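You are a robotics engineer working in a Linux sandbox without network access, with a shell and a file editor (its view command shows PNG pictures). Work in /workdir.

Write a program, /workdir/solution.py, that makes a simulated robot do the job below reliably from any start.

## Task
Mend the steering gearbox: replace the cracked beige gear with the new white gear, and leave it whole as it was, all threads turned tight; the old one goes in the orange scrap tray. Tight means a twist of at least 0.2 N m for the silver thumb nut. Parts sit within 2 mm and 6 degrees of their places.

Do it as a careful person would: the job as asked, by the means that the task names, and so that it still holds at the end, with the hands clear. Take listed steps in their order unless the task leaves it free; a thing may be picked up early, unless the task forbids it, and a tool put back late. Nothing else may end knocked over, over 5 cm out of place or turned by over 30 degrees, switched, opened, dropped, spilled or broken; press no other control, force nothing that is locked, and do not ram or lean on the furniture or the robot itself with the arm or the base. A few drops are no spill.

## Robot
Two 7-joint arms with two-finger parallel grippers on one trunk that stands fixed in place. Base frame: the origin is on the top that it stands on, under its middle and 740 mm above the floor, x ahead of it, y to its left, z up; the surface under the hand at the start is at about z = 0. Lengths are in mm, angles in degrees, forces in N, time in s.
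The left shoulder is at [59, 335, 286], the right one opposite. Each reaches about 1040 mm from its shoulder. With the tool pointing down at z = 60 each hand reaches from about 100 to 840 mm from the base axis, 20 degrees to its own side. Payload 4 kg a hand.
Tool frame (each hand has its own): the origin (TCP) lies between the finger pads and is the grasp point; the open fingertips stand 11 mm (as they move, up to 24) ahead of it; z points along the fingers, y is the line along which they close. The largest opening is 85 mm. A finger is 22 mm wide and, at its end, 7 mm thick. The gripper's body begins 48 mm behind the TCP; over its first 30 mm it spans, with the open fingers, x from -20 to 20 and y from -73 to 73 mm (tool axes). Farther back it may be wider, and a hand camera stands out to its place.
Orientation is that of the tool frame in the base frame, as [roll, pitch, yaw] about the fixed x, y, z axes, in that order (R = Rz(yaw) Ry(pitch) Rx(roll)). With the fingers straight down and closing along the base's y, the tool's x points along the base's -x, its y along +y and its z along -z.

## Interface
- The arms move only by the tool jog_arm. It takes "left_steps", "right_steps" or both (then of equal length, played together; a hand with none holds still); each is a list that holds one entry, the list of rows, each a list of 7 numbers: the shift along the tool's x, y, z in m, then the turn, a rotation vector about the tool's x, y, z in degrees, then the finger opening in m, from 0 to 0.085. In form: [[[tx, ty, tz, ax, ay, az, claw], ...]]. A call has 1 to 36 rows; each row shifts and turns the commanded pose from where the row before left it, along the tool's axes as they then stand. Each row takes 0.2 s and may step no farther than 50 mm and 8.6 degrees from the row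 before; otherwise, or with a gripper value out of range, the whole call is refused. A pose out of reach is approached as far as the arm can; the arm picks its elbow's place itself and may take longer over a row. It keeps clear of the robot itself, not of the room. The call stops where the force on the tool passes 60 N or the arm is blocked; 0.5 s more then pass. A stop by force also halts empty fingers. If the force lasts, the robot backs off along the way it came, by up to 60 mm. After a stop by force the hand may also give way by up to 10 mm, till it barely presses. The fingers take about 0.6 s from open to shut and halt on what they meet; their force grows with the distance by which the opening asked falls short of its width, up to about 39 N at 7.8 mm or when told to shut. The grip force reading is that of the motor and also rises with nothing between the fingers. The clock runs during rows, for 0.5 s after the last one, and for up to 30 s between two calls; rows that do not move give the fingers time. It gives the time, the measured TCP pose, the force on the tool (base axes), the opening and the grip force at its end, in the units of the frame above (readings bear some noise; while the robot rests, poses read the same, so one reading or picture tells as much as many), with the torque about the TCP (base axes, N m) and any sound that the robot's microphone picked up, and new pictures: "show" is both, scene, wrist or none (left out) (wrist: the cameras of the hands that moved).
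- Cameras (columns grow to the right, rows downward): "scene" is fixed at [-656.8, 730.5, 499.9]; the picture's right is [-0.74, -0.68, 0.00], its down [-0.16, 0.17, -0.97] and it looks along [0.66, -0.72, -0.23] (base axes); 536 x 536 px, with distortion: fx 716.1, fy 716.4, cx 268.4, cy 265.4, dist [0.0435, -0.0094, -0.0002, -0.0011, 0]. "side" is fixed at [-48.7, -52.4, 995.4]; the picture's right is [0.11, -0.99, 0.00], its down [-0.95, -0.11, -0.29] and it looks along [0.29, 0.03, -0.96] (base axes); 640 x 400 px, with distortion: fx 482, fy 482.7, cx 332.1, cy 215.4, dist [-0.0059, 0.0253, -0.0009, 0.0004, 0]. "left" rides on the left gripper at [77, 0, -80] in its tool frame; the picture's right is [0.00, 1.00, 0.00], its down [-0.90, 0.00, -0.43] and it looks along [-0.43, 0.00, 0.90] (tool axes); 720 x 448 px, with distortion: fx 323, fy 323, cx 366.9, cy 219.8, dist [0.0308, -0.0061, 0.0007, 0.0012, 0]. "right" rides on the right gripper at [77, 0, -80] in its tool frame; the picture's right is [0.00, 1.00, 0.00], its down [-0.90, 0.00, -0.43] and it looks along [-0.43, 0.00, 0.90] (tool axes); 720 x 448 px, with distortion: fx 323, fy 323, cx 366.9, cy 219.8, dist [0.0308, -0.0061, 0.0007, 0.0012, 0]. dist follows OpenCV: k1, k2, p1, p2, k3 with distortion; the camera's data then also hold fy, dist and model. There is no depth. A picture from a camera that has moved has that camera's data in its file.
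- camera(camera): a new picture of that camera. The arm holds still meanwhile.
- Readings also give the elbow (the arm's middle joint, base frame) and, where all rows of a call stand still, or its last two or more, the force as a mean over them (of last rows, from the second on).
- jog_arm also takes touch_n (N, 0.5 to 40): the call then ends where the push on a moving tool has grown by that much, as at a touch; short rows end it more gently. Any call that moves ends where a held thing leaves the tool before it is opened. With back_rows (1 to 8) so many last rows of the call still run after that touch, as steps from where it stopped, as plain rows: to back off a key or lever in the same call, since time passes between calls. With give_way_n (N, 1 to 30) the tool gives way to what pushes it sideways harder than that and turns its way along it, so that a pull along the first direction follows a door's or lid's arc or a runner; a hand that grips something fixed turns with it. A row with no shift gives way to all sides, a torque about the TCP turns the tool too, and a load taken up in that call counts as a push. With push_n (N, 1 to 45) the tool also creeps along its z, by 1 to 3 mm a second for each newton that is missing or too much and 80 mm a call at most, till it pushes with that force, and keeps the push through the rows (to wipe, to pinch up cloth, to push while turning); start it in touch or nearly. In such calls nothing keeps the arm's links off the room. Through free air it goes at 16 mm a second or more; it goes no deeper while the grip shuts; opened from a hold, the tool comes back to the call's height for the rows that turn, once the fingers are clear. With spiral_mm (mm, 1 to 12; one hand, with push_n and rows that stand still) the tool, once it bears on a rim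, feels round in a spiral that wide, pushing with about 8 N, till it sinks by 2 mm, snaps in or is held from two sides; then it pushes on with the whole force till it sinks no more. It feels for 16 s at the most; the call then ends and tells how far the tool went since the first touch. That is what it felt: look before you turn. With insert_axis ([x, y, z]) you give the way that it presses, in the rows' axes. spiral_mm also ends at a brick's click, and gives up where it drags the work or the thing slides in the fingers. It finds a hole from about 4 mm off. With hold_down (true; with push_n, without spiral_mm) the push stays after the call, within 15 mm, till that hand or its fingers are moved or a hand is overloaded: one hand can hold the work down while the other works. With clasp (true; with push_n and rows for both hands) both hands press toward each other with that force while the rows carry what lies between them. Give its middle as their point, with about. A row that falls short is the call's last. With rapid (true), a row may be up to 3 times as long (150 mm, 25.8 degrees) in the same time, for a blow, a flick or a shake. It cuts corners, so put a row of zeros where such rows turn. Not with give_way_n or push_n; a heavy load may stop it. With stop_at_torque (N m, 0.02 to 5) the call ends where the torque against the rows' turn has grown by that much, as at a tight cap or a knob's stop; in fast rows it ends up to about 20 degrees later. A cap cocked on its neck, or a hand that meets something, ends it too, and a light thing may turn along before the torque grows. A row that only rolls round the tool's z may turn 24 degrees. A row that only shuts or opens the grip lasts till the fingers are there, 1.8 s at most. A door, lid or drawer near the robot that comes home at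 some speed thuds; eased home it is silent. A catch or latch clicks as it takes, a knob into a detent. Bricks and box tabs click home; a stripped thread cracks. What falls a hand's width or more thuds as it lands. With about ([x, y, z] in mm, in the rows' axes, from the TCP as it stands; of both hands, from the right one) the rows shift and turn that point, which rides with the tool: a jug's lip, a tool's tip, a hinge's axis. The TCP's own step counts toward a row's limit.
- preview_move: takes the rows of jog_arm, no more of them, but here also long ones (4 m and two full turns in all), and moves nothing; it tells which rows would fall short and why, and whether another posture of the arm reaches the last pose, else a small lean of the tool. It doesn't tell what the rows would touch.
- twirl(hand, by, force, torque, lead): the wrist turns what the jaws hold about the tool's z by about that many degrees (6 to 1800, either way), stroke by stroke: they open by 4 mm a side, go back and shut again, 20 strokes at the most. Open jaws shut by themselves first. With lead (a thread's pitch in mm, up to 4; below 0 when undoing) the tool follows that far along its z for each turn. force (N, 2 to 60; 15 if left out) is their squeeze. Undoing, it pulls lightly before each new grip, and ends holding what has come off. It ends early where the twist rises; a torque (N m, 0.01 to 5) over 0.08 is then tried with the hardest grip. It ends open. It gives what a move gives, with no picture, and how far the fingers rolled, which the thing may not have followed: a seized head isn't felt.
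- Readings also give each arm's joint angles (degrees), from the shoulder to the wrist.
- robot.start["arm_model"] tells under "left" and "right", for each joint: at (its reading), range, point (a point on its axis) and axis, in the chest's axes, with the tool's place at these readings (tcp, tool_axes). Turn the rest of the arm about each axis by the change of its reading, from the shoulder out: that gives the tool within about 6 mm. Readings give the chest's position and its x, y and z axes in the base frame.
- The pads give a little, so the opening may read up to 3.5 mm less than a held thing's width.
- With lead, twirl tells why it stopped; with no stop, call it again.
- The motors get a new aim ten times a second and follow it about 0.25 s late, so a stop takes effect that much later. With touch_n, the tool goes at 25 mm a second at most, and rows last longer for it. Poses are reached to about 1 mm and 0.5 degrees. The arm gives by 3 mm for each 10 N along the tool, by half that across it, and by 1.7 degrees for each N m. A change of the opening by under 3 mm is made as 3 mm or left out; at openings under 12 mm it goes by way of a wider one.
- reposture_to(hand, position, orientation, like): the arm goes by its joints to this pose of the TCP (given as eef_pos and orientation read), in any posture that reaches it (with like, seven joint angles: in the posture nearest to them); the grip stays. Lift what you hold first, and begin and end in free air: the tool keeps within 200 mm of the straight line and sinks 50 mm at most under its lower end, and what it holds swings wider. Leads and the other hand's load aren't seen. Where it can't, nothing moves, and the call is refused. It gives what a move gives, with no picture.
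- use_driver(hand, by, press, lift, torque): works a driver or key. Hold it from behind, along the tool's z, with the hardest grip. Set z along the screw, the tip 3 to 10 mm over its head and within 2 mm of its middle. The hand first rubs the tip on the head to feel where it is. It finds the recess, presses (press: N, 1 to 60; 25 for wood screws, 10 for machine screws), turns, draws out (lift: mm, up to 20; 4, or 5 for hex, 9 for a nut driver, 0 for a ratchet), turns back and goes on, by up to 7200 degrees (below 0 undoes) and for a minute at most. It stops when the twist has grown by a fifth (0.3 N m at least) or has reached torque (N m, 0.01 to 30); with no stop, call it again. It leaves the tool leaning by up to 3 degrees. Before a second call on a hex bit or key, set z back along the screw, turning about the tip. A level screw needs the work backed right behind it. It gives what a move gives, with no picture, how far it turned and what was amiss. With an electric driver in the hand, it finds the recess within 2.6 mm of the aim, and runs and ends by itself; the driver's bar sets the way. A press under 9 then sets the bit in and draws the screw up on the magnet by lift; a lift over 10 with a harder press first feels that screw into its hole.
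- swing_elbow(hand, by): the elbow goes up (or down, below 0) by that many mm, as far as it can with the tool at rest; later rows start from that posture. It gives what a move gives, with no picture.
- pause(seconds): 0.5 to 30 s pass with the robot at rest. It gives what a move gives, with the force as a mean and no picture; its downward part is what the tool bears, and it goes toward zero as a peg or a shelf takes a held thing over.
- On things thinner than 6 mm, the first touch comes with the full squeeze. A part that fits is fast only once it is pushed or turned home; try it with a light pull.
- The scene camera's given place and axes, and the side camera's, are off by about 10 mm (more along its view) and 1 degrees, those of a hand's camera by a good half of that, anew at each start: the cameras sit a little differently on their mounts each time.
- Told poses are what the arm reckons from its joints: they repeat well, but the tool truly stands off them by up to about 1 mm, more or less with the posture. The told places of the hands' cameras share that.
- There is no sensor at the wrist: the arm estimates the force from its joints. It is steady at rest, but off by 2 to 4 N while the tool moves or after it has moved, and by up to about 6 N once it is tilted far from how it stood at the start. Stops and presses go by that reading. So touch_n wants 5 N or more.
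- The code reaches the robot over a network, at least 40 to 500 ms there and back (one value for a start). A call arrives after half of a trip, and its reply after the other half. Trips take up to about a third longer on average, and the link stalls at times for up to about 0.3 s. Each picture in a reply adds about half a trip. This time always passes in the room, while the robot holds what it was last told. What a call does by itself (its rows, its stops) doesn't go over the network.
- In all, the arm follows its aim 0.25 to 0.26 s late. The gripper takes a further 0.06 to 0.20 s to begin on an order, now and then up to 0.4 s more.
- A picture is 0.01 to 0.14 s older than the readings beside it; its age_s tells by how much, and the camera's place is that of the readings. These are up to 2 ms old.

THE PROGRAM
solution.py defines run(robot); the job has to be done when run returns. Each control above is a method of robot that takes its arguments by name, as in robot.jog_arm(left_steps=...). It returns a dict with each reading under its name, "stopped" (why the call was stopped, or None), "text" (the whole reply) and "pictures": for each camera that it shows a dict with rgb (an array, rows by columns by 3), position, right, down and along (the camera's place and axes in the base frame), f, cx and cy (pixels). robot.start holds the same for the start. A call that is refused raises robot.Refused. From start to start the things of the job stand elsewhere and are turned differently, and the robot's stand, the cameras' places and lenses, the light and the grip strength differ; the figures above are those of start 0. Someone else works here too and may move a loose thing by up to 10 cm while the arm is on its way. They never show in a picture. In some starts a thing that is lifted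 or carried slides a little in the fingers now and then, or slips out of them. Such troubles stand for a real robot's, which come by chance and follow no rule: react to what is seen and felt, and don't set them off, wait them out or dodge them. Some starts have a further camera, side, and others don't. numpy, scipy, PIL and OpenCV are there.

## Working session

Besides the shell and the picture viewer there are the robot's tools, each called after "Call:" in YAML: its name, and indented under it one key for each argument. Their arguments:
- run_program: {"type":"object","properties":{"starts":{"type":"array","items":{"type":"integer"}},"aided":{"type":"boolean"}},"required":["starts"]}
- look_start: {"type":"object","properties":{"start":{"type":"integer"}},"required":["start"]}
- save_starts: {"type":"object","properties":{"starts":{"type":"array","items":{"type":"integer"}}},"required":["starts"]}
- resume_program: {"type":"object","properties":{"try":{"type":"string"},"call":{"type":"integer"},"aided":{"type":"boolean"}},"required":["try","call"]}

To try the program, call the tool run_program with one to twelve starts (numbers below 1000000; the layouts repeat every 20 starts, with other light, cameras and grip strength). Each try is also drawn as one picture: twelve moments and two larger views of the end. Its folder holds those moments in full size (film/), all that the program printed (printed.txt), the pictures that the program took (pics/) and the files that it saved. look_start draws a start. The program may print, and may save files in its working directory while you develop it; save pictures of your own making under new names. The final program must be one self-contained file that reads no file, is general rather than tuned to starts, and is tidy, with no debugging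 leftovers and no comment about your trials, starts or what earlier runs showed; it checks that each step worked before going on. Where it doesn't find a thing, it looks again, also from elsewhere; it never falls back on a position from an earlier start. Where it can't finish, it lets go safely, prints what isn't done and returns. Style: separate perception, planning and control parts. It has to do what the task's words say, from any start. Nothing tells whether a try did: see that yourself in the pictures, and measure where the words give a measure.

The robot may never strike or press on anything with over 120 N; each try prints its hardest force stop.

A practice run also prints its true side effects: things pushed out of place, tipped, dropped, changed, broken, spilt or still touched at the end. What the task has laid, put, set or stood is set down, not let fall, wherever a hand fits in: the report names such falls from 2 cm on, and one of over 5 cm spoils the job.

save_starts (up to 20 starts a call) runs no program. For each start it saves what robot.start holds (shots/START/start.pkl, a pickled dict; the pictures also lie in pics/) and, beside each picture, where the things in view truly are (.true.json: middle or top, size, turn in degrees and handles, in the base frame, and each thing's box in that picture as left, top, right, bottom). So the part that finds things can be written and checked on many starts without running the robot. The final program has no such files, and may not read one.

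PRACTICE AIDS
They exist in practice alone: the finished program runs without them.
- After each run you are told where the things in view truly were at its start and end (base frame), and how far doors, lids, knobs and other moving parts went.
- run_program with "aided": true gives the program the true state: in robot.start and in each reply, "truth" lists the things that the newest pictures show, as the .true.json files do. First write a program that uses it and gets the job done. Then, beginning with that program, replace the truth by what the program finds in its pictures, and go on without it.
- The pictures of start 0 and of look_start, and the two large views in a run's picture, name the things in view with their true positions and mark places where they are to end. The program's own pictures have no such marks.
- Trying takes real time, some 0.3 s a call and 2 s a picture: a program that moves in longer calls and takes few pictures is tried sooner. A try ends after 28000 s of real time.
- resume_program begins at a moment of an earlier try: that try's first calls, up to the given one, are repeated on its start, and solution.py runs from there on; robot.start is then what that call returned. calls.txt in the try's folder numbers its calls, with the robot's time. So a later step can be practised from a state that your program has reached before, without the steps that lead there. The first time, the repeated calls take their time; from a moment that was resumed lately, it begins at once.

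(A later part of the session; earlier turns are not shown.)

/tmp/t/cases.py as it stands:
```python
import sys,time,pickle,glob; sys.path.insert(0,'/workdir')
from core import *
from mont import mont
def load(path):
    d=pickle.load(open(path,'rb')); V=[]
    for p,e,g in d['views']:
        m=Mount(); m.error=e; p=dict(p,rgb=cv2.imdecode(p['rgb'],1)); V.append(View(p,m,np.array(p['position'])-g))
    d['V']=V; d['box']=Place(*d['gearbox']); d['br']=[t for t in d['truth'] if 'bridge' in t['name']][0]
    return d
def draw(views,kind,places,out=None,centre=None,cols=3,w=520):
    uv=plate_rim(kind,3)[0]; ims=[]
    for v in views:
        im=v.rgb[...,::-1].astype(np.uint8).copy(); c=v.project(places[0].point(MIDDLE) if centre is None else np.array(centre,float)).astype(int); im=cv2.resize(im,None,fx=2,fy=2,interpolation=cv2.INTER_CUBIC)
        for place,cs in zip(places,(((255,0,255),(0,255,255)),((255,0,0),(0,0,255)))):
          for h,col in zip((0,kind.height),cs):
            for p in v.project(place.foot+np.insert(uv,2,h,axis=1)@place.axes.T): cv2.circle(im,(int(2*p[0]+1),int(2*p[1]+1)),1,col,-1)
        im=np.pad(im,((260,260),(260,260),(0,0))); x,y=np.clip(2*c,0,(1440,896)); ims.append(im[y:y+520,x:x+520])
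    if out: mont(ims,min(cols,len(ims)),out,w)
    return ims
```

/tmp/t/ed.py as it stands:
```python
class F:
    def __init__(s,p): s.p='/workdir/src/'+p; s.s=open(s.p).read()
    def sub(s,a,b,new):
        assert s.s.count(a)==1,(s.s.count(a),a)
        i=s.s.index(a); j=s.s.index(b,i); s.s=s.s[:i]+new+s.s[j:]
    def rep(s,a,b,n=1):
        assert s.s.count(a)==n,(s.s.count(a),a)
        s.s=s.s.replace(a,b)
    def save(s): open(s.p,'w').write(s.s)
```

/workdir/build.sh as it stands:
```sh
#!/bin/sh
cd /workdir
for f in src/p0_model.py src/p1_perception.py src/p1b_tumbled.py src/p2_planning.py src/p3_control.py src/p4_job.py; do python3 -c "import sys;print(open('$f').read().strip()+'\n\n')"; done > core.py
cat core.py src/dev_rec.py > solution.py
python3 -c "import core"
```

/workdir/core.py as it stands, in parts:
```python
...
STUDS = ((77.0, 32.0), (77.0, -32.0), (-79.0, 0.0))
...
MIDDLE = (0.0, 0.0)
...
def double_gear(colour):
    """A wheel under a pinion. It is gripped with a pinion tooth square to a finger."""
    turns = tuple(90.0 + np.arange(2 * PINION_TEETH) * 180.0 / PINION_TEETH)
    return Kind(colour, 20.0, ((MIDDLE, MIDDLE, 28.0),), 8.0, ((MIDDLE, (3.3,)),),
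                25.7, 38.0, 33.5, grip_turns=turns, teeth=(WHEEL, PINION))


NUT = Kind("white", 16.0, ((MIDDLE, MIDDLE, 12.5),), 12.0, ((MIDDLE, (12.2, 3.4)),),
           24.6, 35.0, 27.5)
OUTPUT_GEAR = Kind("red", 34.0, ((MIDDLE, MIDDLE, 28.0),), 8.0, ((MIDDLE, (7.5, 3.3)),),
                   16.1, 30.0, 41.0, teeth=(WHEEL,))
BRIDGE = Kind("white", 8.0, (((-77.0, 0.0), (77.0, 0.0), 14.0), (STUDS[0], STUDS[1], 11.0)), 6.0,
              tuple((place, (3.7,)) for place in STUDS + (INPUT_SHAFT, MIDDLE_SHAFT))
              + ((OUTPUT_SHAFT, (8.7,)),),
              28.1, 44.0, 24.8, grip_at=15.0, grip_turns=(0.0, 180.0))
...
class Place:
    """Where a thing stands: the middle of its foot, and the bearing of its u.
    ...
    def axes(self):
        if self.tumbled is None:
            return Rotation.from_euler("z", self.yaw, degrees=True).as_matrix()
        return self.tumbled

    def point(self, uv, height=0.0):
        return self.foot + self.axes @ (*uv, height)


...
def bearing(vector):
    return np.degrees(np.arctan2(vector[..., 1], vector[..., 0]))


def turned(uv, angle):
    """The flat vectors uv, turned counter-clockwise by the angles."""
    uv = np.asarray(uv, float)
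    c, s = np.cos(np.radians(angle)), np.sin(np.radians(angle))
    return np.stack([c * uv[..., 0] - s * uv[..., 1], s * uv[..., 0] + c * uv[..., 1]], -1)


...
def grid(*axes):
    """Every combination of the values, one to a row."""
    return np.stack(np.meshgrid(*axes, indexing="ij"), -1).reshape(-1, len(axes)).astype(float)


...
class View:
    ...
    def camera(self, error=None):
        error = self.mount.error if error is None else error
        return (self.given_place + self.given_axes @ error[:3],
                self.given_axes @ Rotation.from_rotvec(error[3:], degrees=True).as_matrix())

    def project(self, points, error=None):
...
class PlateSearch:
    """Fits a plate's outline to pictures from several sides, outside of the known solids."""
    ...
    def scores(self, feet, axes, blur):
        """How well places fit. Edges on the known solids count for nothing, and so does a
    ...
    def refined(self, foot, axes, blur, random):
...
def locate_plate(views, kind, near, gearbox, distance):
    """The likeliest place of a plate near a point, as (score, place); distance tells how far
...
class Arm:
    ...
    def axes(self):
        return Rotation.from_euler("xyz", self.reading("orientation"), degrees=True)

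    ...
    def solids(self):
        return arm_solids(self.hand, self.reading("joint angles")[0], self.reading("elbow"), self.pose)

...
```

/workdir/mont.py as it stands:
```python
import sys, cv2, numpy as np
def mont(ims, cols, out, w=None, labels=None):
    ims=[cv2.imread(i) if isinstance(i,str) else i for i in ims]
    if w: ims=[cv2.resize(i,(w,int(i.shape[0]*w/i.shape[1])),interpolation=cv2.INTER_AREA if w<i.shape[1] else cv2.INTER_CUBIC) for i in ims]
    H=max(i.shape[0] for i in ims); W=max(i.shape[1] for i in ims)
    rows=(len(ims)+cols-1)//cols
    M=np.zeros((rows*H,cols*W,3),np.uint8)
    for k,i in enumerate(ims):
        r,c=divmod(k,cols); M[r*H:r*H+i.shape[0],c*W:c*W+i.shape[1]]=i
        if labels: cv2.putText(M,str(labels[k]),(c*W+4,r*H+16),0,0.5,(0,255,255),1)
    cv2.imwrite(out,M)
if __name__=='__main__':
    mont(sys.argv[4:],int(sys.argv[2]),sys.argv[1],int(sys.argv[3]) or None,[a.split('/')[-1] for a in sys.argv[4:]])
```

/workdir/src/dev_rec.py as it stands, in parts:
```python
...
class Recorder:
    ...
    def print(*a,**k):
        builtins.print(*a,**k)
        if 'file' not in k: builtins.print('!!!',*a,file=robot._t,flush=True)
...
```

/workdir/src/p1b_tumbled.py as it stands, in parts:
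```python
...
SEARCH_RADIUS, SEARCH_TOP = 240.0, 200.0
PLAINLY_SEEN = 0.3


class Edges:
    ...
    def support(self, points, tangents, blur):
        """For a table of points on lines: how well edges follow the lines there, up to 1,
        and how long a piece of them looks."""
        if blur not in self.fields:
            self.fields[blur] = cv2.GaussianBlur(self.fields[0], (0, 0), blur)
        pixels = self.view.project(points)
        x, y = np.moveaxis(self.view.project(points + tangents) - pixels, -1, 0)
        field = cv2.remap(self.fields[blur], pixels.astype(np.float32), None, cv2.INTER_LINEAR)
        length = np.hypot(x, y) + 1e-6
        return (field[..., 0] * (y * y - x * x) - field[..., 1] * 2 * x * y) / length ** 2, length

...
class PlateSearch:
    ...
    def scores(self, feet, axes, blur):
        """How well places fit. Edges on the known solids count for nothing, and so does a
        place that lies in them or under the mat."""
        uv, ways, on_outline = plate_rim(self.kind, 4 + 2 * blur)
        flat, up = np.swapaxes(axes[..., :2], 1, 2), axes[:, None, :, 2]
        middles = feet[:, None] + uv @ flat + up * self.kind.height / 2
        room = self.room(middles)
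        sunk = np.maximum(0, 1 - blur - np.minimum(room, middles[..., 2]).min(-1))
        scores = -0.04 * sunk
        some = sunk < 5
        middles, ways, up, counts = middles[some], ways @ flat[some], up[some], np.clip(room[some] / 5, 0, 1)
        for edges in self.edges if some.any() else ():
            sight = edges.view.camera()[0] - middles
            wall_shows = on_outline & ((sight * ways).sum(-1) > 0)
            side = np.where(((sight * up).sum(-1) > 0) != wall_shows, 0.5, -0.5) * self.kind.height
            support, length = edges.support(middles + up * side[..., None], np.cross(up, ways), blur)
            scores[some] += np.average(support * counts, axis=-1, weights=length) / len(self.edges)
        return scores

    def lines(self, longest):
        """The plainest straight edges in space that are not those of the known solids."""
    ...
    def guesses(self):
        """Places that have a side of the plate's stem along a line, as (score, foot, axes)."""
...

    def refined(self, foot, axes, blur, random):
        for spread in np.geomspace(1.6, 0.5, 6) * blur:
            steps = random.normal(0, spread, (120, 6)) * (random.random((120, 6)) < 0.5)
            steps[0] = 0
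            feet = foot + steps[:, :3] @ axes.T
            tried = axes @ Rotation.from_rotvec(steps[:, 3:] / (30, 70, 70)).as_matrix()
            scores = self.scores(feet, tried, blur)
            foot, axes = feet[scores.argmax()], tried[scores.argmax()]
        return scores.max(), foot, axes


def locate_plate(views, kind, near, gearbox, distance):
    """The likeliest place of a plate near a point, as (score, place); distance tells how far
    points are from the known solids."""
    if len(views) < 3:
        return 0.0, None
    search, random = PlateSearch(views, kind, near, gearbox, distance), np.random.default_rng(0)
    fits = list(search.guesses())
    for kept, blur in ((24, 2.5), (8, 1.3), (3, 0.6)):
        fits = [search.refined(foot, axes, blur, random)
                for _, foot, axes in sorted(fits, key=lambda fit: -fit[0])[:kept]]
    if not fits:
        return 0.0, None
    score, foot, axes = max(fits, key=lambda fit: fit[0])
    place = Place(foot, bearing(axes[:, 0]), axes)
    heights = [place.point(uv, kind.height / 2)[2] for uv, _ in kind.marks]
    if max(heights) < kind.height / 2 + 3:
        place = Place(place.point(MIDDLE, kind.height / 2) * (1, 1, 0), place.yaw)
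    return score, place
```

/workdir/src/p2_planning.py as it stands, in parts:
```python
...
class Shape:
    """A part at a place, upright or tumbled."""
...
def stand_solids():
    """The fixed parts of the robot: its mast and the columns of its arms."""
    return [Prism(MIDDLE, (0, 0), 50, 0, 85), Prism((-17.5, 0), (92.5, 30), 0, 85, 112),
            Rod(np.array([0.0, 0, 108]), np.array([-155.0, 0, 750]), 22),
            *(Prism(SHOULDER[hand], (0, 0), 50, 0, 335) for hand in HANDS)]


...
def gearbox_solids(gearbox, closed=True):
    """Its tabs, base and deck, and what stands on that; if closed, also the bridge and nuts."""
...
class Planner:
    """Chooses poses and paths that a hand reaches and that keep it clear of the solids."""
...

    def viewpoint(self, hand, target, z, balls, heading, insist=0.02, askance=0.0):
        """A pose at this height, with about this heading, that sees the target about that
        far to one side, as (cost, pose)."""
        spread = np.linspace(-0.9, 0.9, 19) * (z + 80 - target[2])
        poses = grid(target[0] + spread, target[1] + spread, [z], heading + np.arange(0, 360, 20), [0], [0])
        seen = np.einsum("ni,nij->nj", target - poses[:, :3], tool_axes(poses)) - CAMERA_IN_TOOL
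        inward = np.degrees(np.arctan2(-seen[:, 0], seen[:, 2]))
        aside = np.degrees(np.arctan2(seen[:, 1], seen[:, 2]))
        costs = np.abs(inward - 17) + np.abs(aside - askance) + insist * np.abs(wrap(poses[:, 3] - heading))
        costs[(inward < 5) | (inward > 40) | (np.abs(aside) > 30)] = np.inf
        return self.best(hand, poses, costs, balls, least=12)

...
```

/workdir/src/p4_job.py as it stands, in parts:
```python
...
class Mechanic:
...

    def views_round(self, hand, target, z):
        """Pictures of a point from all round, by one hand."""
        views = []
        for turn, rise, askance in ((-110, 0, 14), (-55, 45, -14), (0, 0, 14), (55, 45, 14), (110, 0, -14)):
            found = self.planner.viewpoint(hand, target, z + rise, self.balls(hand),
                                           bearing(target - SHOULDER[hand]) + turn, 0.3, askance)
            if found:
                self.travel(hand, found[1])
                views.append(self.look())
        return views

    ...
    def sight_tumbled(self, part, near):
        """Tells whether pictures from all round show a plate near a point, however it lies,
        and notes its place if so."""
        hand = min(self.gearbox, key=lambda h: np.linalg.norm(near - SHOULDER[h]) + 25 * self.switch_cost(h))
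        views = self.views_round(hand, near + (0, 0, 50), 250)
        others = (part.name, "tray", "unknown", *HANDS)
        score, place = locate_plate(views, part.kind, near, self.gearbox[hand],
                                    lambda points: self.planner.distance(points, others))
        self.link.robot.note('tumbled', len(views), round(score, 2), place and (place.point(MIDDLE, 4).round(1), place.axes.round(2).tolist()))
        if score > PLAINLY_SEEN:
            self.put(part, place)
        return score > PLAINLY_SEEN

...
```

View /workdir/v/a.png

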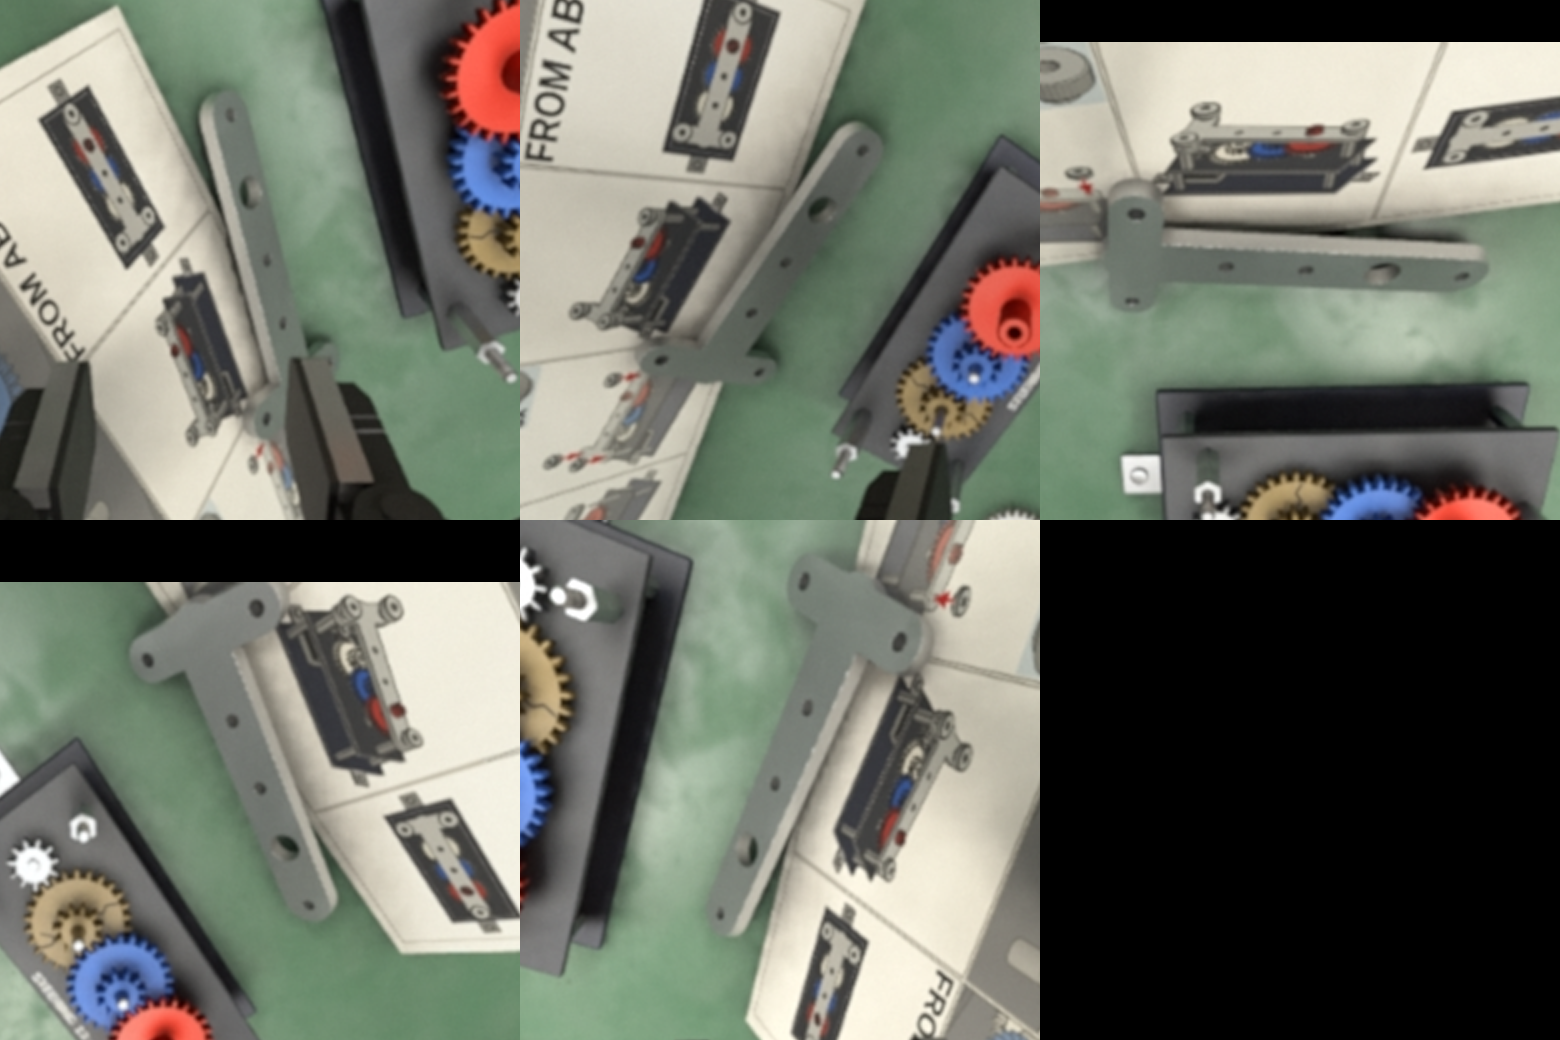

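```bash
cd /tmp/t && cat >> cases.py <<'E'
def planner(d):
    P=Planner(); P.solids={'g':gearbox_solids(d['box'],False),'s':stand_solids()}
    for n,f,y in d['others']:
        if n!='tray': P.solids[n]=[Shape(NUT if 'nut' in n else double_gear('white') if 'red' not in n else OUTPUT_GEAR,Place(f,y))]
    return P
def true_fit(d,S=None):
    """the best fit near the true centre, with the true yaw and tilt"""
    S=S or PlateSearch(d['V'],BRIDGE,d['near'],d['box'],planner(d).distance); b=d['br']; t=np.radians(b['tilt']); A=[]
    for az in np.radians(np.arange(0,360,6)):
        n=np.array([np.sin(t)*np.cos(az),np.sin(t)*np.sin(az),np.cos(t)]); h=np.append(turned((1,0),b['yaw']),0)
        if abs(n[2])<0.03: us=[h*np.cos(e)+np.array([0,0,np.sin(e)]) for e in np.radians(np.arange(-80,81,6))] if abs(n@h)<0.08 else []
        else: us=[h-np.array([0,0,(h@n)/n[2]])]
        for u in us:
            u=u-n*(u@n); u=-u/np.linalg.norm(u); A.append(np.stack([u,np.cross(n,u),n],-1))
    A=np.array(A); F=np.array(b['centre'])-4*A[:,:,2]; s=S.scores(F,A,2.5); rng=np.random.default_rng(0); fits=[(s[i],F[i],A[i]) for i in np.argsort(-s)[:4]]
    for blur in (2.5,1.3,.6): fits=[S.refined(f,a,blur,rng) for _,f,a in fits]
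    s,f,a=max(fits,key=lambda x:x[0]); return s,Place(f,bearing(a[:,0]),a),S
E
python3 - <<'E'
from cases import *
d=load('/workdir/runs/013_start4/case16.pkl')
s,p,S=true_fit(d); print(s,p.point(MIDDLE,4),p.axes.round(2))
s2,p2=locate_plate(d['V'],BRIDGE,d['near'],d['box'],planner(d).distance); print(s2,p2.point(MIDDLE,4),p2.axes.round(2))
for blur in (2.5,1.3,.6): print([S.scores(q.foot[None],q.axes[None],blur) for q in (p,p2)])
draw(d['V'],BRIDGE,[p,p2],'/workdir/v/a.png',centre=d['br']['centre'])
E
```

```text
0.552633514681258 [ 416.33962403 -282.88073523   23.12414253] [[ 0.08  0.66  0.75]
 [ 0.99 -0.15  0.03]
 [ 0.14  0.74 -0.66]]
0.44439307971629416 [ 428.74650715 -314.40790373   28.42568826] [[ 0.    0.08 -1.  ]
 [ 0.98  0.18  0.02]
 [ 0.18 -0.98 -0.08]]
[array([0.33114103]), array([0.41010074])]
[array([0.45001605]), array([0.43007892])]
[array([0.55263351]), array([0.44439308])]
```

View /workdir/v/a.png

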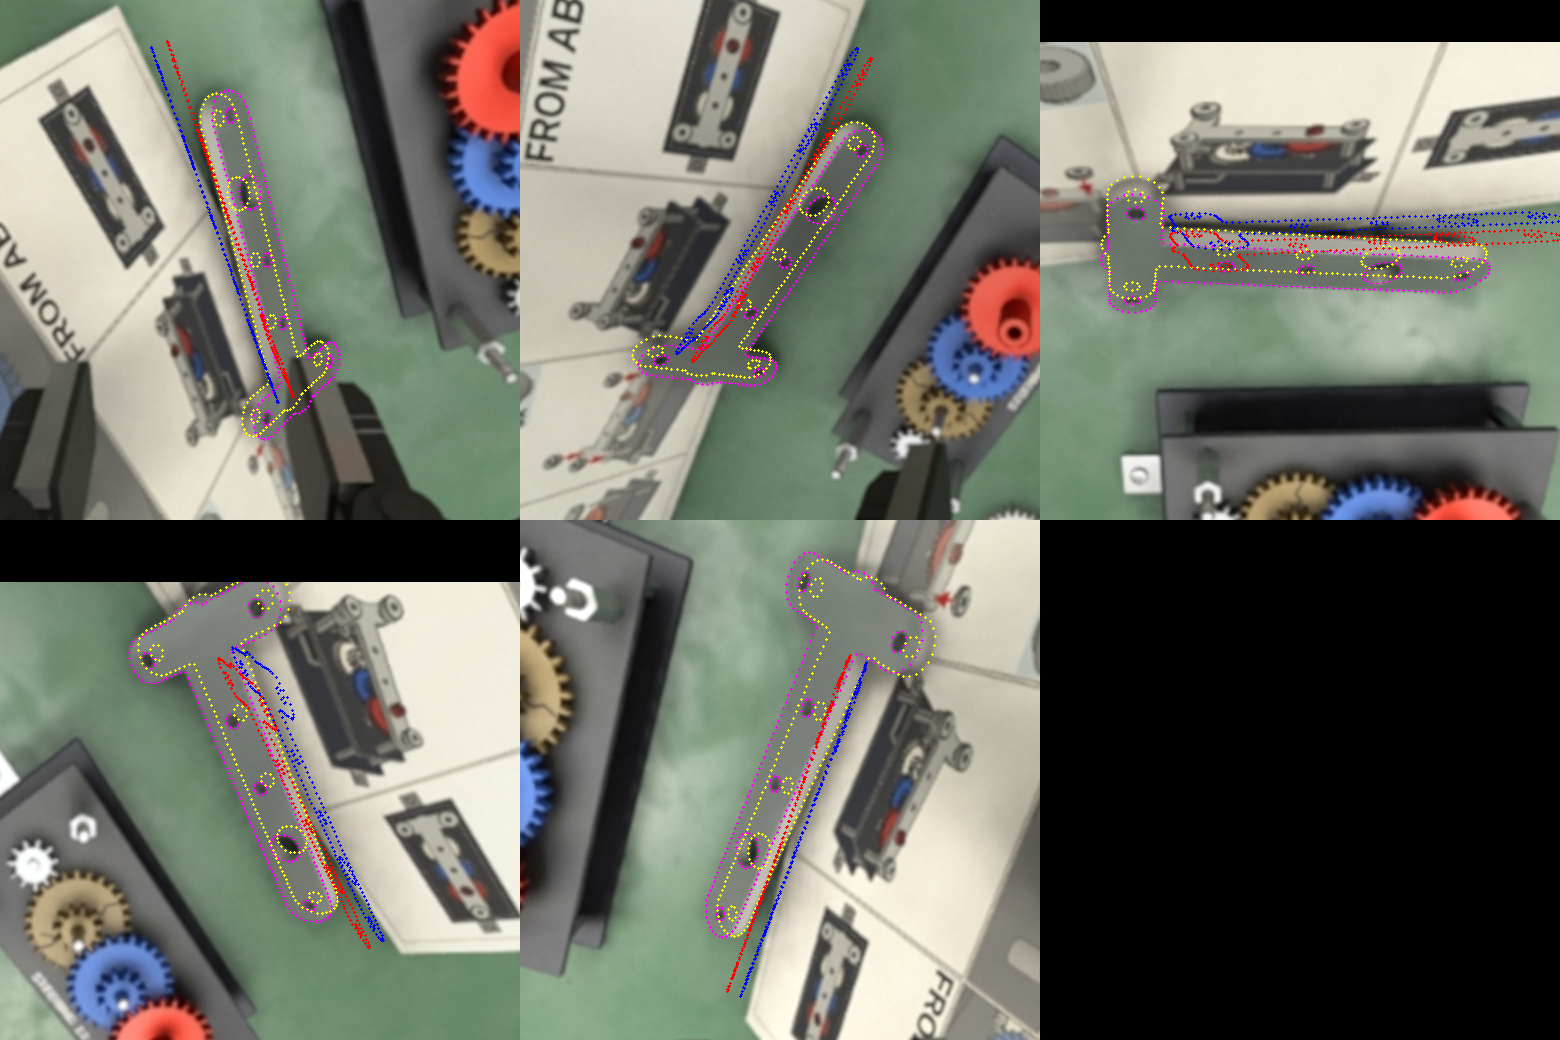

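```bash
cd /tmp/t && python3 - <<'E'
from ed import F
f=F('p1b_tumbled.py')
f.rep('''        """How well places fit. Edges on the known solids count for nothing, and so does a
        place that lies in them or under the mat."""''','''        """How well places fit. Edges on the known solids count for nothing, and so do a
        picture that sees the plate edge on, and a place in those solids or under the mat."""''')
f.sub('''            sight = edges.view.camera()[0] - middles''','''        return scores

    def lines''','''            sight = edges.view.camera()[0] - middles
            facing = (sight * up).sum(-1) / np.linalg.norm(sight, axis=-1)
            wall_shows = on_outline & ((sight * ways).sum(-1) > 0)
            side = np.where((facing > 0) != wall_shows, 0.5, -0.5) * self.kind.height
            support, length = edges.support(middles + up * side[..., None], np.cross(up, ways), blur)
            support *= counts * np.minimum(1, 2.5 * np.abs(facing))
            scores[some] += np.average(support, axis=-1, weights=length) / len(self.edges)
''')
f.save()
E
cd /workdir && ./build.sh && cd /tmp/t && cat > t8.py <<'E'
from cases import *
from multiprocessing import Pool
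def one(path):
    cv2.setNumThreads(1)
    d=load(path)
    if len(d['V'])<3: return f'{path[14:]} only {len(d["V"])} views'
    s,p,S=true_fit(d); t=time.time()
    s2,p2=locate_plate(d['V'],BRIDGE,d['near'],d['box'],planner(d).distance)
    e=max(np.linalg.norm(p.point(uv,4)-p2.point(uv,4)) for uv in ((77,0),(-77,0))) if p2 else 999; tn=np.degrees(np.arccos(min(1,abs(p.axes[:,2]@p2.axes[:,2])))) if p2 else 0
    return f"{path[14:]} n{len(d['V'])} c{d['br']['centre']} tilt {d['br']['tilt']} off {np.hypot(*(np.array(d['br']['centre'])-d['near'])[:2]):.0f} true {s:.2f} (e{np.linalg.norm(p.point(MIDDLE,4)-d['br']['centre']):.1f}) found {s2:.2f} err {e:.1f} {tn:.0f}deg {time.time()-t:.1f}s {'' if e<3 and tn<5 else 'BAD'}"
if __name__=='__main__':
    paths=sorted(sum((glob.glob(f'/workdir/runs/{a}/case*.pkl') if 'pkl' not in a else ['/workdir/runs/'+a] for a in sys.argv[1:]),[]))
    with Pool(2) as P:
        for r in P.imap(one,paths): print(r,flush=True)
E
OMP_NUM_THREADS=1 python3 t8.py 013_start4; python3 t4.py
```

```text
013_start4/case107.pkl n5 c[416.0, -283.0, 23.0] tilt 131 off 17 true 0.55 (e0.6) found 0.35 err 199.7 12deg 7.8s BAD
013_start4/case16.pkl n5 c[416.0, -283.0, 23.0] tilt 131 off 60 true 0.55 (e0.4) found 0.55 err 0.4 0deg 7.2s 
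013_start4/case34.pkl n5 c[416.0, -283.0, 23.0] tilt 131 off 36 true 0.55 (e0.6) found 0.34 err 199.5 12deg 8.4s BAD
013_start4/case58.pkl n5 c[416.0, -283.0, 23.0] tilt 131 off 39 true 0.55 (e0.4) found 0.35 err 209.9 9deg 7.3s BAD
013_start4/case76.pkl n5 c[416.0, -283.0, 23.0] tilt 131 off 26 true 0.54 (e0.6) found 0.54 err 0.1 0deg 7.3s 
013_start4/case86.pkl n5 c[416.0, -283.0, 23.0] tilt 131 off 27 true 0.54 (e0.5) found 0.54 err 0.4 0deg 8.5s 
[0, 1, 2] 0.28 [361.6 231.6  59.4] 151 76.0 7.1
[0, 1, 2, 3, 4, 5] 0.19 [363.  231.6  56.4] 151 65.0 6.5
[3, 4, 5] 0.18 [384.  240.8  66.8] -31 45.0 5.4
[1, 3, 5, 7] 0.22 [480.4 172.7  28.2] 108 82.0 4.7
[0, 2, 3, 4, 5] 0.25 [361.5 231.6  59.7] 152 76.0 6.0
```

```bash
cd /tmp/t && python3 - <<'E'
from ed import F
f=F('p1b_tumbled.py')
f.sub('''    def refined(self, foot, axes, blur, random):''','''        for spread in np.geomspace''','''    def slid(self, foot, axes, blur):
        """The best places with the stem on the same line, for each way round."""
        shift, roll = grid(np.arange(-60, 61, 3), np.arange(-24, 25, 8)).T
        middle = foot + axes[:, 2] * self.kind.height / 2
        for signs in ((1, 1, 1), (-1, -1, 1)):
            tried = axes * signs @ Rotation.from_euler("x", roll[:, None], degrees=True).as_matrix()
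            feet = middle + shift[:, None] * axes[:, 0] - tried[..., 2] * self.kind.height / 2
            scores = self.scores(feet, tried, blur)
            yield scores.max(), feet[scores.argmax()], tried[scores.argmax()]

    def best_of(self, fits, count):
        """The best fits, less those that repeat a better one."""
        kept = []
        for score, foot, axes in sorted(fits, key=lambda fit: -fit[0]):
            studs = np.array([Place(foot, 0, axes).point(stud, self.kind.height / 2) for stud in STUDS])
            if all(np.linalg.norm(studs[:, None] - other, axis=-1).min(1).max() > 6 for other, _, _ in kept):
                kept.append((studs, foot, axes))
            if len(kept) == count:
                break
        return [(foot, axes) for _, foot, axes in kept]

    def refined(self, foot, axes, blur, random):
''')
f.sub('''    fits = list(search.guesses())''','''    if not fits:''','''    fits = [search.refined(*fit, 2.5, random) for fit in search.best_of(search.guesses(), 24)]
    fits += [slid for fit in search.best_of(fits, 12) for slid in search.slid(*fit, 1.3)]
    for count, blur in ((12, 1.3), (4, 0.6)):
        fits = [search.refined(*fit, blur, random) for fit in search.best_of(fits, count)]
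''')
f.save()
E
cd /workdir && ./build.sh && cd /tmp/t && OMP_NUM_THREADS=1 python3 t8.py 013_start4; python3 t4.py
```

```text
013_start4/case107.pkl n5 c[416.0, -283.0, 23.0] tilt 131 off 17 true 0.55 (e0.6) found 0.35 err 199.7 11deg 10.6s BAD
013_start4/case16.pkl n5 c[416.0, -283.0, 23.0] tilt 131 off 60 true 0.55 (e0.4) found 0.55 err 0.4 0deg 10.8s 
013_start4/case34.pkl n5 c[416.0, -283.0, 23.0] tilt 131 off 36 true 0.55 (e0.6) found 0.55 err 1.0 0deg 8.5s 
013_start4/case58.pkl n5 c[416.0, -283.0, 23.0] tilt 131 off 39 true 0.55 (e0.4) found 0.55 err 0.6 0deg 10.5s 
013_start4/case76.pkl n5 c[416.0, -283.0, 23.0] tilt 131 off 26 true 0.54 (e0.6) found 0.54 err 0.6 0deg 9.2s 
013_start4/case86.pkl n5 c[416.0, -283.0, 23.0] tilt 131 off 27 true 0.54 (e0.5) found 0.54 err 0.9 0deg 9.1s 
[0, 1, 2] 0.28 [361.5 231.7  59.3] 151 76.0 5.2
[0, 1, 2, 3, 4, 5] 0.21 [361.5 231.7  59.5] 152 76.0 8.0
[3, 4, 5] 0.18 [356.9 217.4 199.9] 100 88.0 5.9
[1, 3, 5, 7] 0.22 [480.5 172.3  28.3] 107 82.0 6.6
[0, 2, 3, 4, 5] 0.25 [361.5 231.7  59.6] 152 76.0 7.6
```

View /workdir/v/a.png

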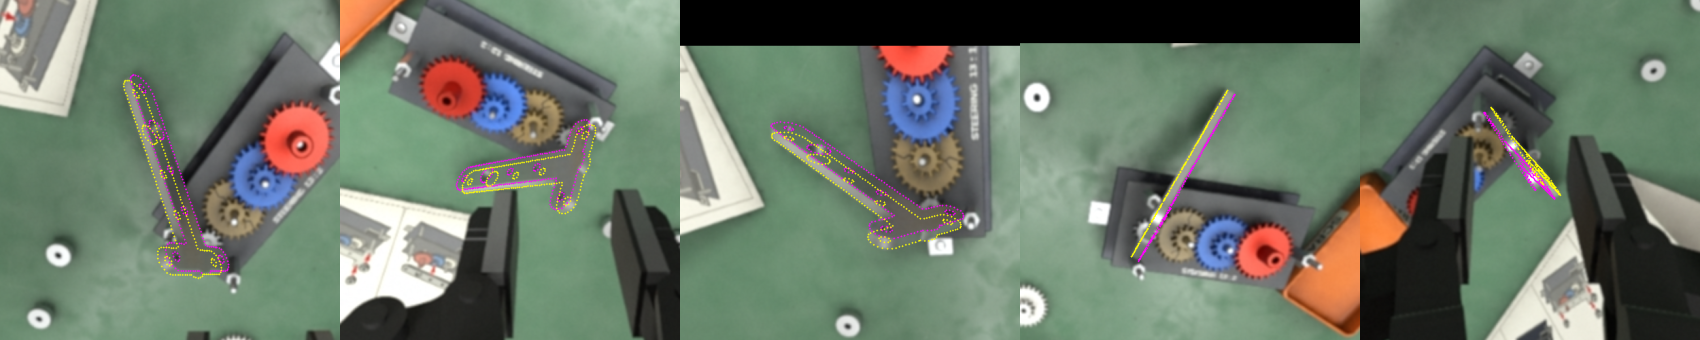

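```bash
cd /tmp/t && python3 - <<'E'
from cases import *
d=load('/workdir/runs/013_start4/case107.pkl')
s,p,S=true_fit(d); print(s,p.point(MIDDLE,4),p.axes.round(2))
s2,p2=locate_plate(d['V'],BRIDGE,d['near'],d['box'],planner(d).distance); print(s2,p2.point(MIDDLE,4),p2.axes.round(2))
for blur in (2.5,1.3,.6): print([S.scores(q.foot[None],q.axes[None],blur) for q in (p,p2)])
L=S.lines(164); 
for a,b in L[:60]:
    o=(np.array([a,b])-p.foot)@p.axes
    if (np.abs(o[:,1])<22).all() and (np.abs(o[:,2]-4)<10).all(): print(o.round(1).tolist())
draw(d['V'],BRIDGE,[p,p2],'/workdir/v/a.png',centre=d['br']['centre'],cols=5,w=380)
E
```

```text
0.5508753163109824 [ 416.5166501  -282.99770724   22.80892873] [[ 0.08  0.66  0.75]
 [ 0.99 -0.15  0.03]
 [ 0.14  0.74 -0.66]]
0.34861142052354677 [ 442.70985036 -328.35475426   29.71554262] [[ 0.1   0.5  -0.86]
 [-0.99  0.14 -0.04]
 [ 0.1   0.86  0.5 ]]
[array([0.34797221]), array([0.31287422])]
[array([0.45852933]), array([0.3263316])]
[array([0.55087532]), array([0.34861142])]
[[-83.1, 12.9, 9.4], [66.8, 12.5, 8.7]]
[[-82.9, 8.2, 12.5], [66.8, 12.6, 8.6]]
[[-83.2, 15.0, 8.0], [64.2, 17.0, 5.7]]
[[-83.2, 16.6, 6.9], [70.5, 6.2, 12.8]]
[[-82.8, 6.2, 13.8], [68.5, 9.6, 10.6]]
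[[-88.3, 17.2, 5.5], [62.4, 18.9, 3.6]]
[[-77.9, 15.2, 7.6], [-18.4, 20.4, 5.1]]
[[58.7, 16.1, -2.3], [-84.8, 9.4, 1.7]]
[[59.1, 15.5, -1.9], [-84.9, 14.6, -1.5]]
[[57.1, 18.9, -4.1], [-84.9, 14.6, -1.5]]
[[-0.9, 8.6, 2.3], [-74.4, 13.1, -0.8]]
[[-31.0, 18.4, 6.5], [-79.6, 11.9, 11.0]]
```

View /workdir/v/a.png

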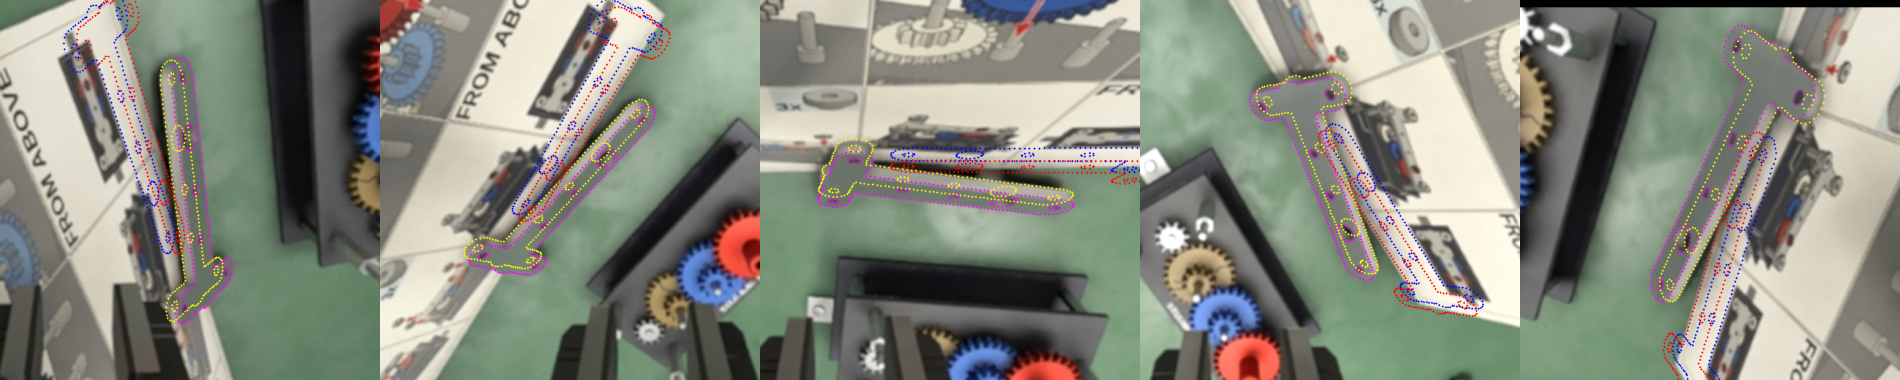

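```bash
cd /tmp/t && python3 - <<'E'
from ed import F
f=F('p1b_tumbled.py')
f.sub('''        """How well places fit.''','''        uv, ways''','''        """How well places fit. Edges on the known solids count for nothing, and so does a
        place in those solids or under the mat; a picture that sees it edge on counts little."""
''')
f.sub('''        for edges in self.edges if some.any() else ():''','''    def lines''','''        total, weight = 0.0, 1.5
        for edges in self.edges if some.any() else ():
            sight = edges.view.camera()[0] - middles
            facing = (sight * up).sum(-1) / np.linalg.norm(sight, axis=-1)
            wall_shows = on_outline & ((sight * ways).sum(-1) > 0)
            side = np.where((facing > 0) != wall_shows, 0.5, -0.5) * self.kind.height
            support, length = edges.support(middles + up * side[..., None], np.cross(up, ways), blur)
            share = np.minimum(1, 2.5 * np.abs(facing.mean(-1)))
            total, weight = total + share * np.average(support * counts, -1, length * telling), weight + share
        scores[some] += total / weight
        return scores

''')
f.rep('''        flat, up = np.swapaxes''','''        telling = np.where(on_outline & (np.abs(ways[:, 1]) > 0.999), STEM, 1)
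        flat, up = np.swapaxes''')
f.rep('PLAINLY_SEEN = 0.3','PLAINLY_SEEN = 0.3\nimport os; STEM=float(os.environ.get("STEM",1))')
f.save()
f=F('p2_planning.py')
f.rep('insist=0.02, askance=0.0):','insist=0.02, askance=0.0, lean=0.0):')
f.rep('heading + np.arange(0, 360, 20), [0], [0])','heading + np.arange(0, 360, 20), [lean], [0])')
f.save()
f=F('p4_job.py')
f.rep('def views_round(self, hand, target, z):','def views_round(self, hand, target, z, lean=0.0):')
f.rep('+ turn, 0.3, askance)','+ turn, 0.3, askance, lean)')
f.rep('self.views_round(hand, near + (0, 0, 50), 250)','self.views_round(hand, near + (0, 0, 40), 240, -14)')
f.save()
E
cd /workdir && ./build.sh && cd /tmp/t && for s in 1 0.4; do export STEM=$s; OMP_NUM_THREADS=1 python3 t8.py 013_start4; python3 t4.py; done
```

```text
013_start4/case107.pkl n5 c[416.0, -283.0, 23.0] tilt 131 off 17 true 0.43 (e0.6) found 0.30 err 196.6 21deg 9.7s BAD
013_start4/case16.pkl n5 c[416.0, -283.0, 23.0] tilt 131 off 60 true 0.43 (e0.4) found 0.43 err 0.1 0deg 10.7s 
013_start4/case34.pkl n5 c[416.0, -283.0, 23.0] tilt 131 off 36 true 0.43 (e0.5) found 0.29 err 17.9 54deg 8.6s BAD
013_start4/case58.pkl n5 c[416.0, -283.0, 23.0] tilt 131 off 39 true 0.42 (e0.5) found 0.29 err 18.5 54deg 10.2s BAD
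013_start4/case76.pkl n5 c[416.0, -283.0, 23.0] tilt 131 off 26 true 0.42 (e0.6) found 0.30 err 18.3 55deg 11.1s BAD
013_start4/case86.pkl n5 c[416.0, -283.0, 23.0] tilt 131 off 27 true 0.42 (e0.5) found 0.29 err 19.5 55deg 10.4s BAD
[0, 1, 2] 0.24 [361.4 231.4  59.9] 152 76.0 8.4
[0, 1, 2, 3, 4, 5] 0.27 [361.6 231.8  59.4] 152 76.0 10.5
[3, 4, 5] 0.15 [363.2 228.1  66.2] 155 80.0 7.5
[1, 3, 5, 7] 0.22 [362.6 231.8  58. ] 152 76.0 7.4
[0, 2, 3, 4, 5] 0.27 [361.3 231.6  59.9] 152 76.0 7.7
013_start4/case107.pkl n5 c[416.0, -283.0, 23.0] tilt 131 off 17 true 0.39 (e0.6) found 0.27 err 195.4 21deg 6.7s BAD
013_start4/case16.pkl n5 c[416.0, -283.0, 23.0] tilt 131 off 60 true 0.39 (e0.5) found 0.22 err 32.9 28deg 6.9s BAD
013_start4/case34.pkl n5 c[416.0, -283.0, 23.0] tilt 131 off 36 true 0.39 (e0.6) found 0.26 err 27.5 53deg 7.6s BAD
013_start4/case58.pkl n5 c[416.0, -283.0, 23.0] tilt 131 off 39 true 0.38 (e0.4) found 0.25 err 21.8 54deg 7.3s BAD
013_start4/case76.pkl n5 c[416.0, -283.0, 23.0] tilt 131 off 26 true 0.38 (e0.9) found 0.26 err 197.2 21deg 6.9s BAD
013_start4/case86.pkl n5 c[416.0, -283.0, 23.0] tilt 131 off 27 true 0.38 (e0.6) found 0.25 err 194.5 21deg 8.5s BAD
[0, 1, 2] 0.22 [361.4 231.3  59.8] 152 76.0 6.1
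[0, 1, 2, 3, 4, 5] 0.25 [361.4 231.5  59.6] 152 76.0 10.8
[3, 4, 5] 0.13 [373.7 237.1  80.8] -27 87.0 5.2
[1, 3, 5, 7] 0.2 [361.3 231.7  60.1] 152 76.0 7.3
[0, 2, 3, 4, 5] 0.25 [361.5 231.5  59.7] 152 76.0 6.3
```

```bash
cd /tmp/t && python3 - <<'E'
from ed import F
f=F('p1b_tumbled.py')
f.rep('''            self.fields[blur] = cv2.GaussianBlur(self.fields[0], (0, 0), blur)
''','''            disc = cv2.getStructuringElement(cv2.MORPH_ELLIPSE, (2 * int(blur) + 1,) * 2)
            spread = (cv2.dilate(self.fields[0], disc) + cv2.erode(self.fields[0], disc)) / (1 + (blur < 1))
            self.fields[blur] = cv2.GaussianBlur(spread, (0, 0), max(0.6, blur / 2))
''')
f.save()
E
cd /workdir && ./build.sh && cd /tmp/t && for s in 1 0.5; do export STEM=$s; OMP_NUM_THREADS=1 python3 t8.py 013_start4; python3 t4.py; done
```

```text
013_start4/case107.pkl n5 c[416.0, -283.0, 23.0] tilt 131 off 17 true 0.43 (e0.6) found 0.30 err 196.2 21deg 10.4s BAD
013_start4/case16.pkl n5 c[416.0, -283.0, 23.0] tilt 131 off 60 true 0.43 (e0.4) found 0.42 err 0.4 0deg 10.0s 
013_start4/case34.pkl n5 c[416.0, -283.0, 23.0] tilt 131 off 36 true 0.43 (e0.8) found 0.30 err 17.6 54deg 9.0s BAD
013_start4/case58.pkl n5 c[416.0, -283.0, 23.0] tilt 131 off 39 true 0.42 (e0.4) found 0.29 err 17.6 54deg 7.9s BAD
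013_start4/case76.pkl n5 c[416.0, -283.0, 23.0] tilt 131 off 26 true 0.42 (e0.7) found 0.30 err 18.0 55deg 9.1s BAD
013_start4/case86.pkl n5 c[416.0, -283.0, 23.0] tilt 131 off 27 true 0.42 (e0.5) found 0.29 err 16.7 50deg 7.2s BAD
[0, 1, 2] 0.24 [361.5 231.6  59.6] 152 76.0 6.3
[0, 1, 2, 3, 4, 5] 0.27 [361.5 231.7  59.4] 152 76.0 6.6
[3, 4, 5] 0.17 [362.3 231.9  58.4] 152 74.0 6.1
[1, 3, 5, 7] 0.23 [361.6 231.6  60.1] 152 76.0 5.8
[0, 2, 3, 4, 5] 0.27 [361.7 231.6  58.9] 152 75.0 6.3
013_start4/case107.pkl n5 c[416.0, -283.0, 23.0] tilt 131 off 17 true 0.40 (e0.6) found 0.28 err 197.2 21deg 7.1s BAD
013_start4/case16.pkl n5 c[416.0, -283.0, 23.0] tilt 131 off 60 true 0.40 (e0.4) found 0.40 err 0.1 0deg 9.3s 
013_start4/case34.pkl n5 c[416.0, -283.0, 23.0] tilt 131 off 36 true 0.39 (e0.8) found 0.27 err 197.0 22deg 8.3s BAD
013_start4/case58.pkl n5 c[416.0, -283.0, 23.0] tilt 131 off 39 true 0.39 (e0.4) found 0.26 err 27.9 53deg 8.7s BAD
013_start4/case76.pkl n5 c[416.0, -283.0, 23.0] tilt 131 off 26 true 0.39 (e0.7) found 0.27 err 196.4 21deg 8.0s BAD
013_start4/case86.pkl n5 c[416.0, -283.0, 23.0] tilt 131 off 27 true 0.39 (e0.5) found 0.26 err 197.3 21deg 9.2s BAD
[0, 1, 2] 0.22 [361.5 231.3  59.9] 152 76.0 7.0
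[0, 1, 2, 3, 4, 5] 0.25 [361.5 231.7  59.4] 152 76.0 8.0
[3, 4, 5] 0.14 [363.1 231.5  56.2] 151 64.0 5.4
[1, 3, 5, 7] 0.2 [362.3 231.8  57.8] 152 74.0 6.5
[0, 2, 3, 4, 5] 0.25 [361.5 231.6  59.3] 152 75.0 7.8
```

```bash
cd /tmp/t && export STEM=1 && python3 - <<'E'
from cases import *
d=load('/workdir/runs/013_start4/case58.pkl')
s,p,S=true_fit(d); print(s,p.point(MIDDLE,4),p.axes.round(2))
def err(f,a):
    A=np.array([Place(f,0,a).point(u,4) for u in STUDS]); B=np.array([p.point(u,4) for u in STUDS]); return np.linalg.norm(A[:,None]-B,axis=-1).min(1).max().round(1)
for blur in (2.5,1.3,.6): print(S.scores(p.foot[None],p.axes[None],blur))
G=sorted(S.guesses(),key=lambda g:-g[0]); print([(round(float(s),2),float(err(f,a))) for s,f,a in G[:60]])
print('nearest',sorted([(float(err(f,a)),i,round(float(s),2)) for i,(s,f,a) in enumerate(G)])[:6])
L=S.lines(164); 
for i,(a,b) in enumerate(L[:60]):
    o=(np.array([a,b])-p.foot)@p.axes
    if (np.abs(np.abs(o[:,1])-14)<4).all() and (np.abs(o[:,2]-4)<8).all(): print(i,o.round(1).tolist())
ims=[]
for e in S.edges:
    f=e.fields[0]; z=f[...,0]+1j*f[...,1]; hsv=np.dstack([(np.angle(z)%(2*np.pi))/np.pi*90,np.full(z.shape,255),np.abs(z)*255]).astype(np.uint8); im=cv2.cvtColor(hsv,cv2.COLOR_HSV2BGR)
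    c=e.view.project(p.foot).astype(int); im=np.pad(im,((130,130),(130,130),(0,0))); ims.append(cv2.resize(im[c[1]:c[1]+260,c[0]:c[0]+260],None,fx=2,fy=2))
mont(ims,5,'/workdir/v/a.png',400)
E
```

```text
0.42250218185382926 [ 416.32174715 -282.86404676   22.90313049] [[ 0.08  0.66  0.75]
 [ 0.99 -0.15  0.03]
 [ 0.14  0.74 -0.66]]
[0.47996989]
[0.74362069]
[0.42250218]
[(0.45, 38.7), (0.44, 37.7), (0.43, 38.4), (0.43, 92.6), (0.43, 39.7), (0.42, 42.0), (0.42, 38.7), (0.42, 46.7), (0.41, 39.2), (0.41, 61.1), (0.41, 33.6), (0.41, 37.1), (0.41, 87.9), (0.41, 60.2), (0.41, 40.8), (0.41, 41.4), (0.41, 42.2), (0.41, 44.9), (0.41, 47.1), (0.4, 45.0), (0.4, 27.7), (0.4, 41.5), (0.4, 37.5), (0.4, 60.6), (0.4, 34.1), (0.4, 36.6), (0.4, 35.0), (0.4, 40.9), (0.4, 29.3), (0.4, 31.0), (0.4, 29.7), (0.4, 43.1), (0.39, 43.4), (0.39, 35.7), (0.39, 35.4), (0.39, 31.0), (0.39, 28.5), (0.39, 36.4), (0.39, 43.2), (0.39, 26.8), (0.39, 33.7), (0.39, 27.3), (0.39, 31.1), (0.38, 43.5), (0.38, 35.2), (0.38, 38.9), (0.38, 33.8), (0.37, 15.8), (0.37, 34.4), (0.37, 24.8), (0.37, 62.3), (0.37, 24.3), (0.37, 61.6), (0.37, 45.3), (0.37, 26.8), (0.37, 26.2), (0.36, 70.5), (0.36, 30.3), (0.36, 35.4), (0.36, 91.3)]
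nearest [(15.8, 47, 0.37), (24.3, 51, 0.37), (24.8, 49, 0.37), (26.2, 55, 0.37), (26.8, 39, 0.39), (26.8, 54, 0.37)]
1 [[-84.2, 11.4, 10.6], [59.1, 12.3, 8.5]]
5 [[-82.4, 13.9, 8.6], [64.6, 15.9, 6.2]]
30 [[0.9, 13.4, -0.6], [-78.4, 12.8, 0.1]]
33 [[57.5, 16.3, -2.8], [-83.8, 13.3, -0.7]]
40 [[-0.3, 10.2, 0.8], [-77.8, 13.8, -0.3]]
44 [[55.1, 11.4, 1.2], [-23.8, 13.0, -0.2]]
```

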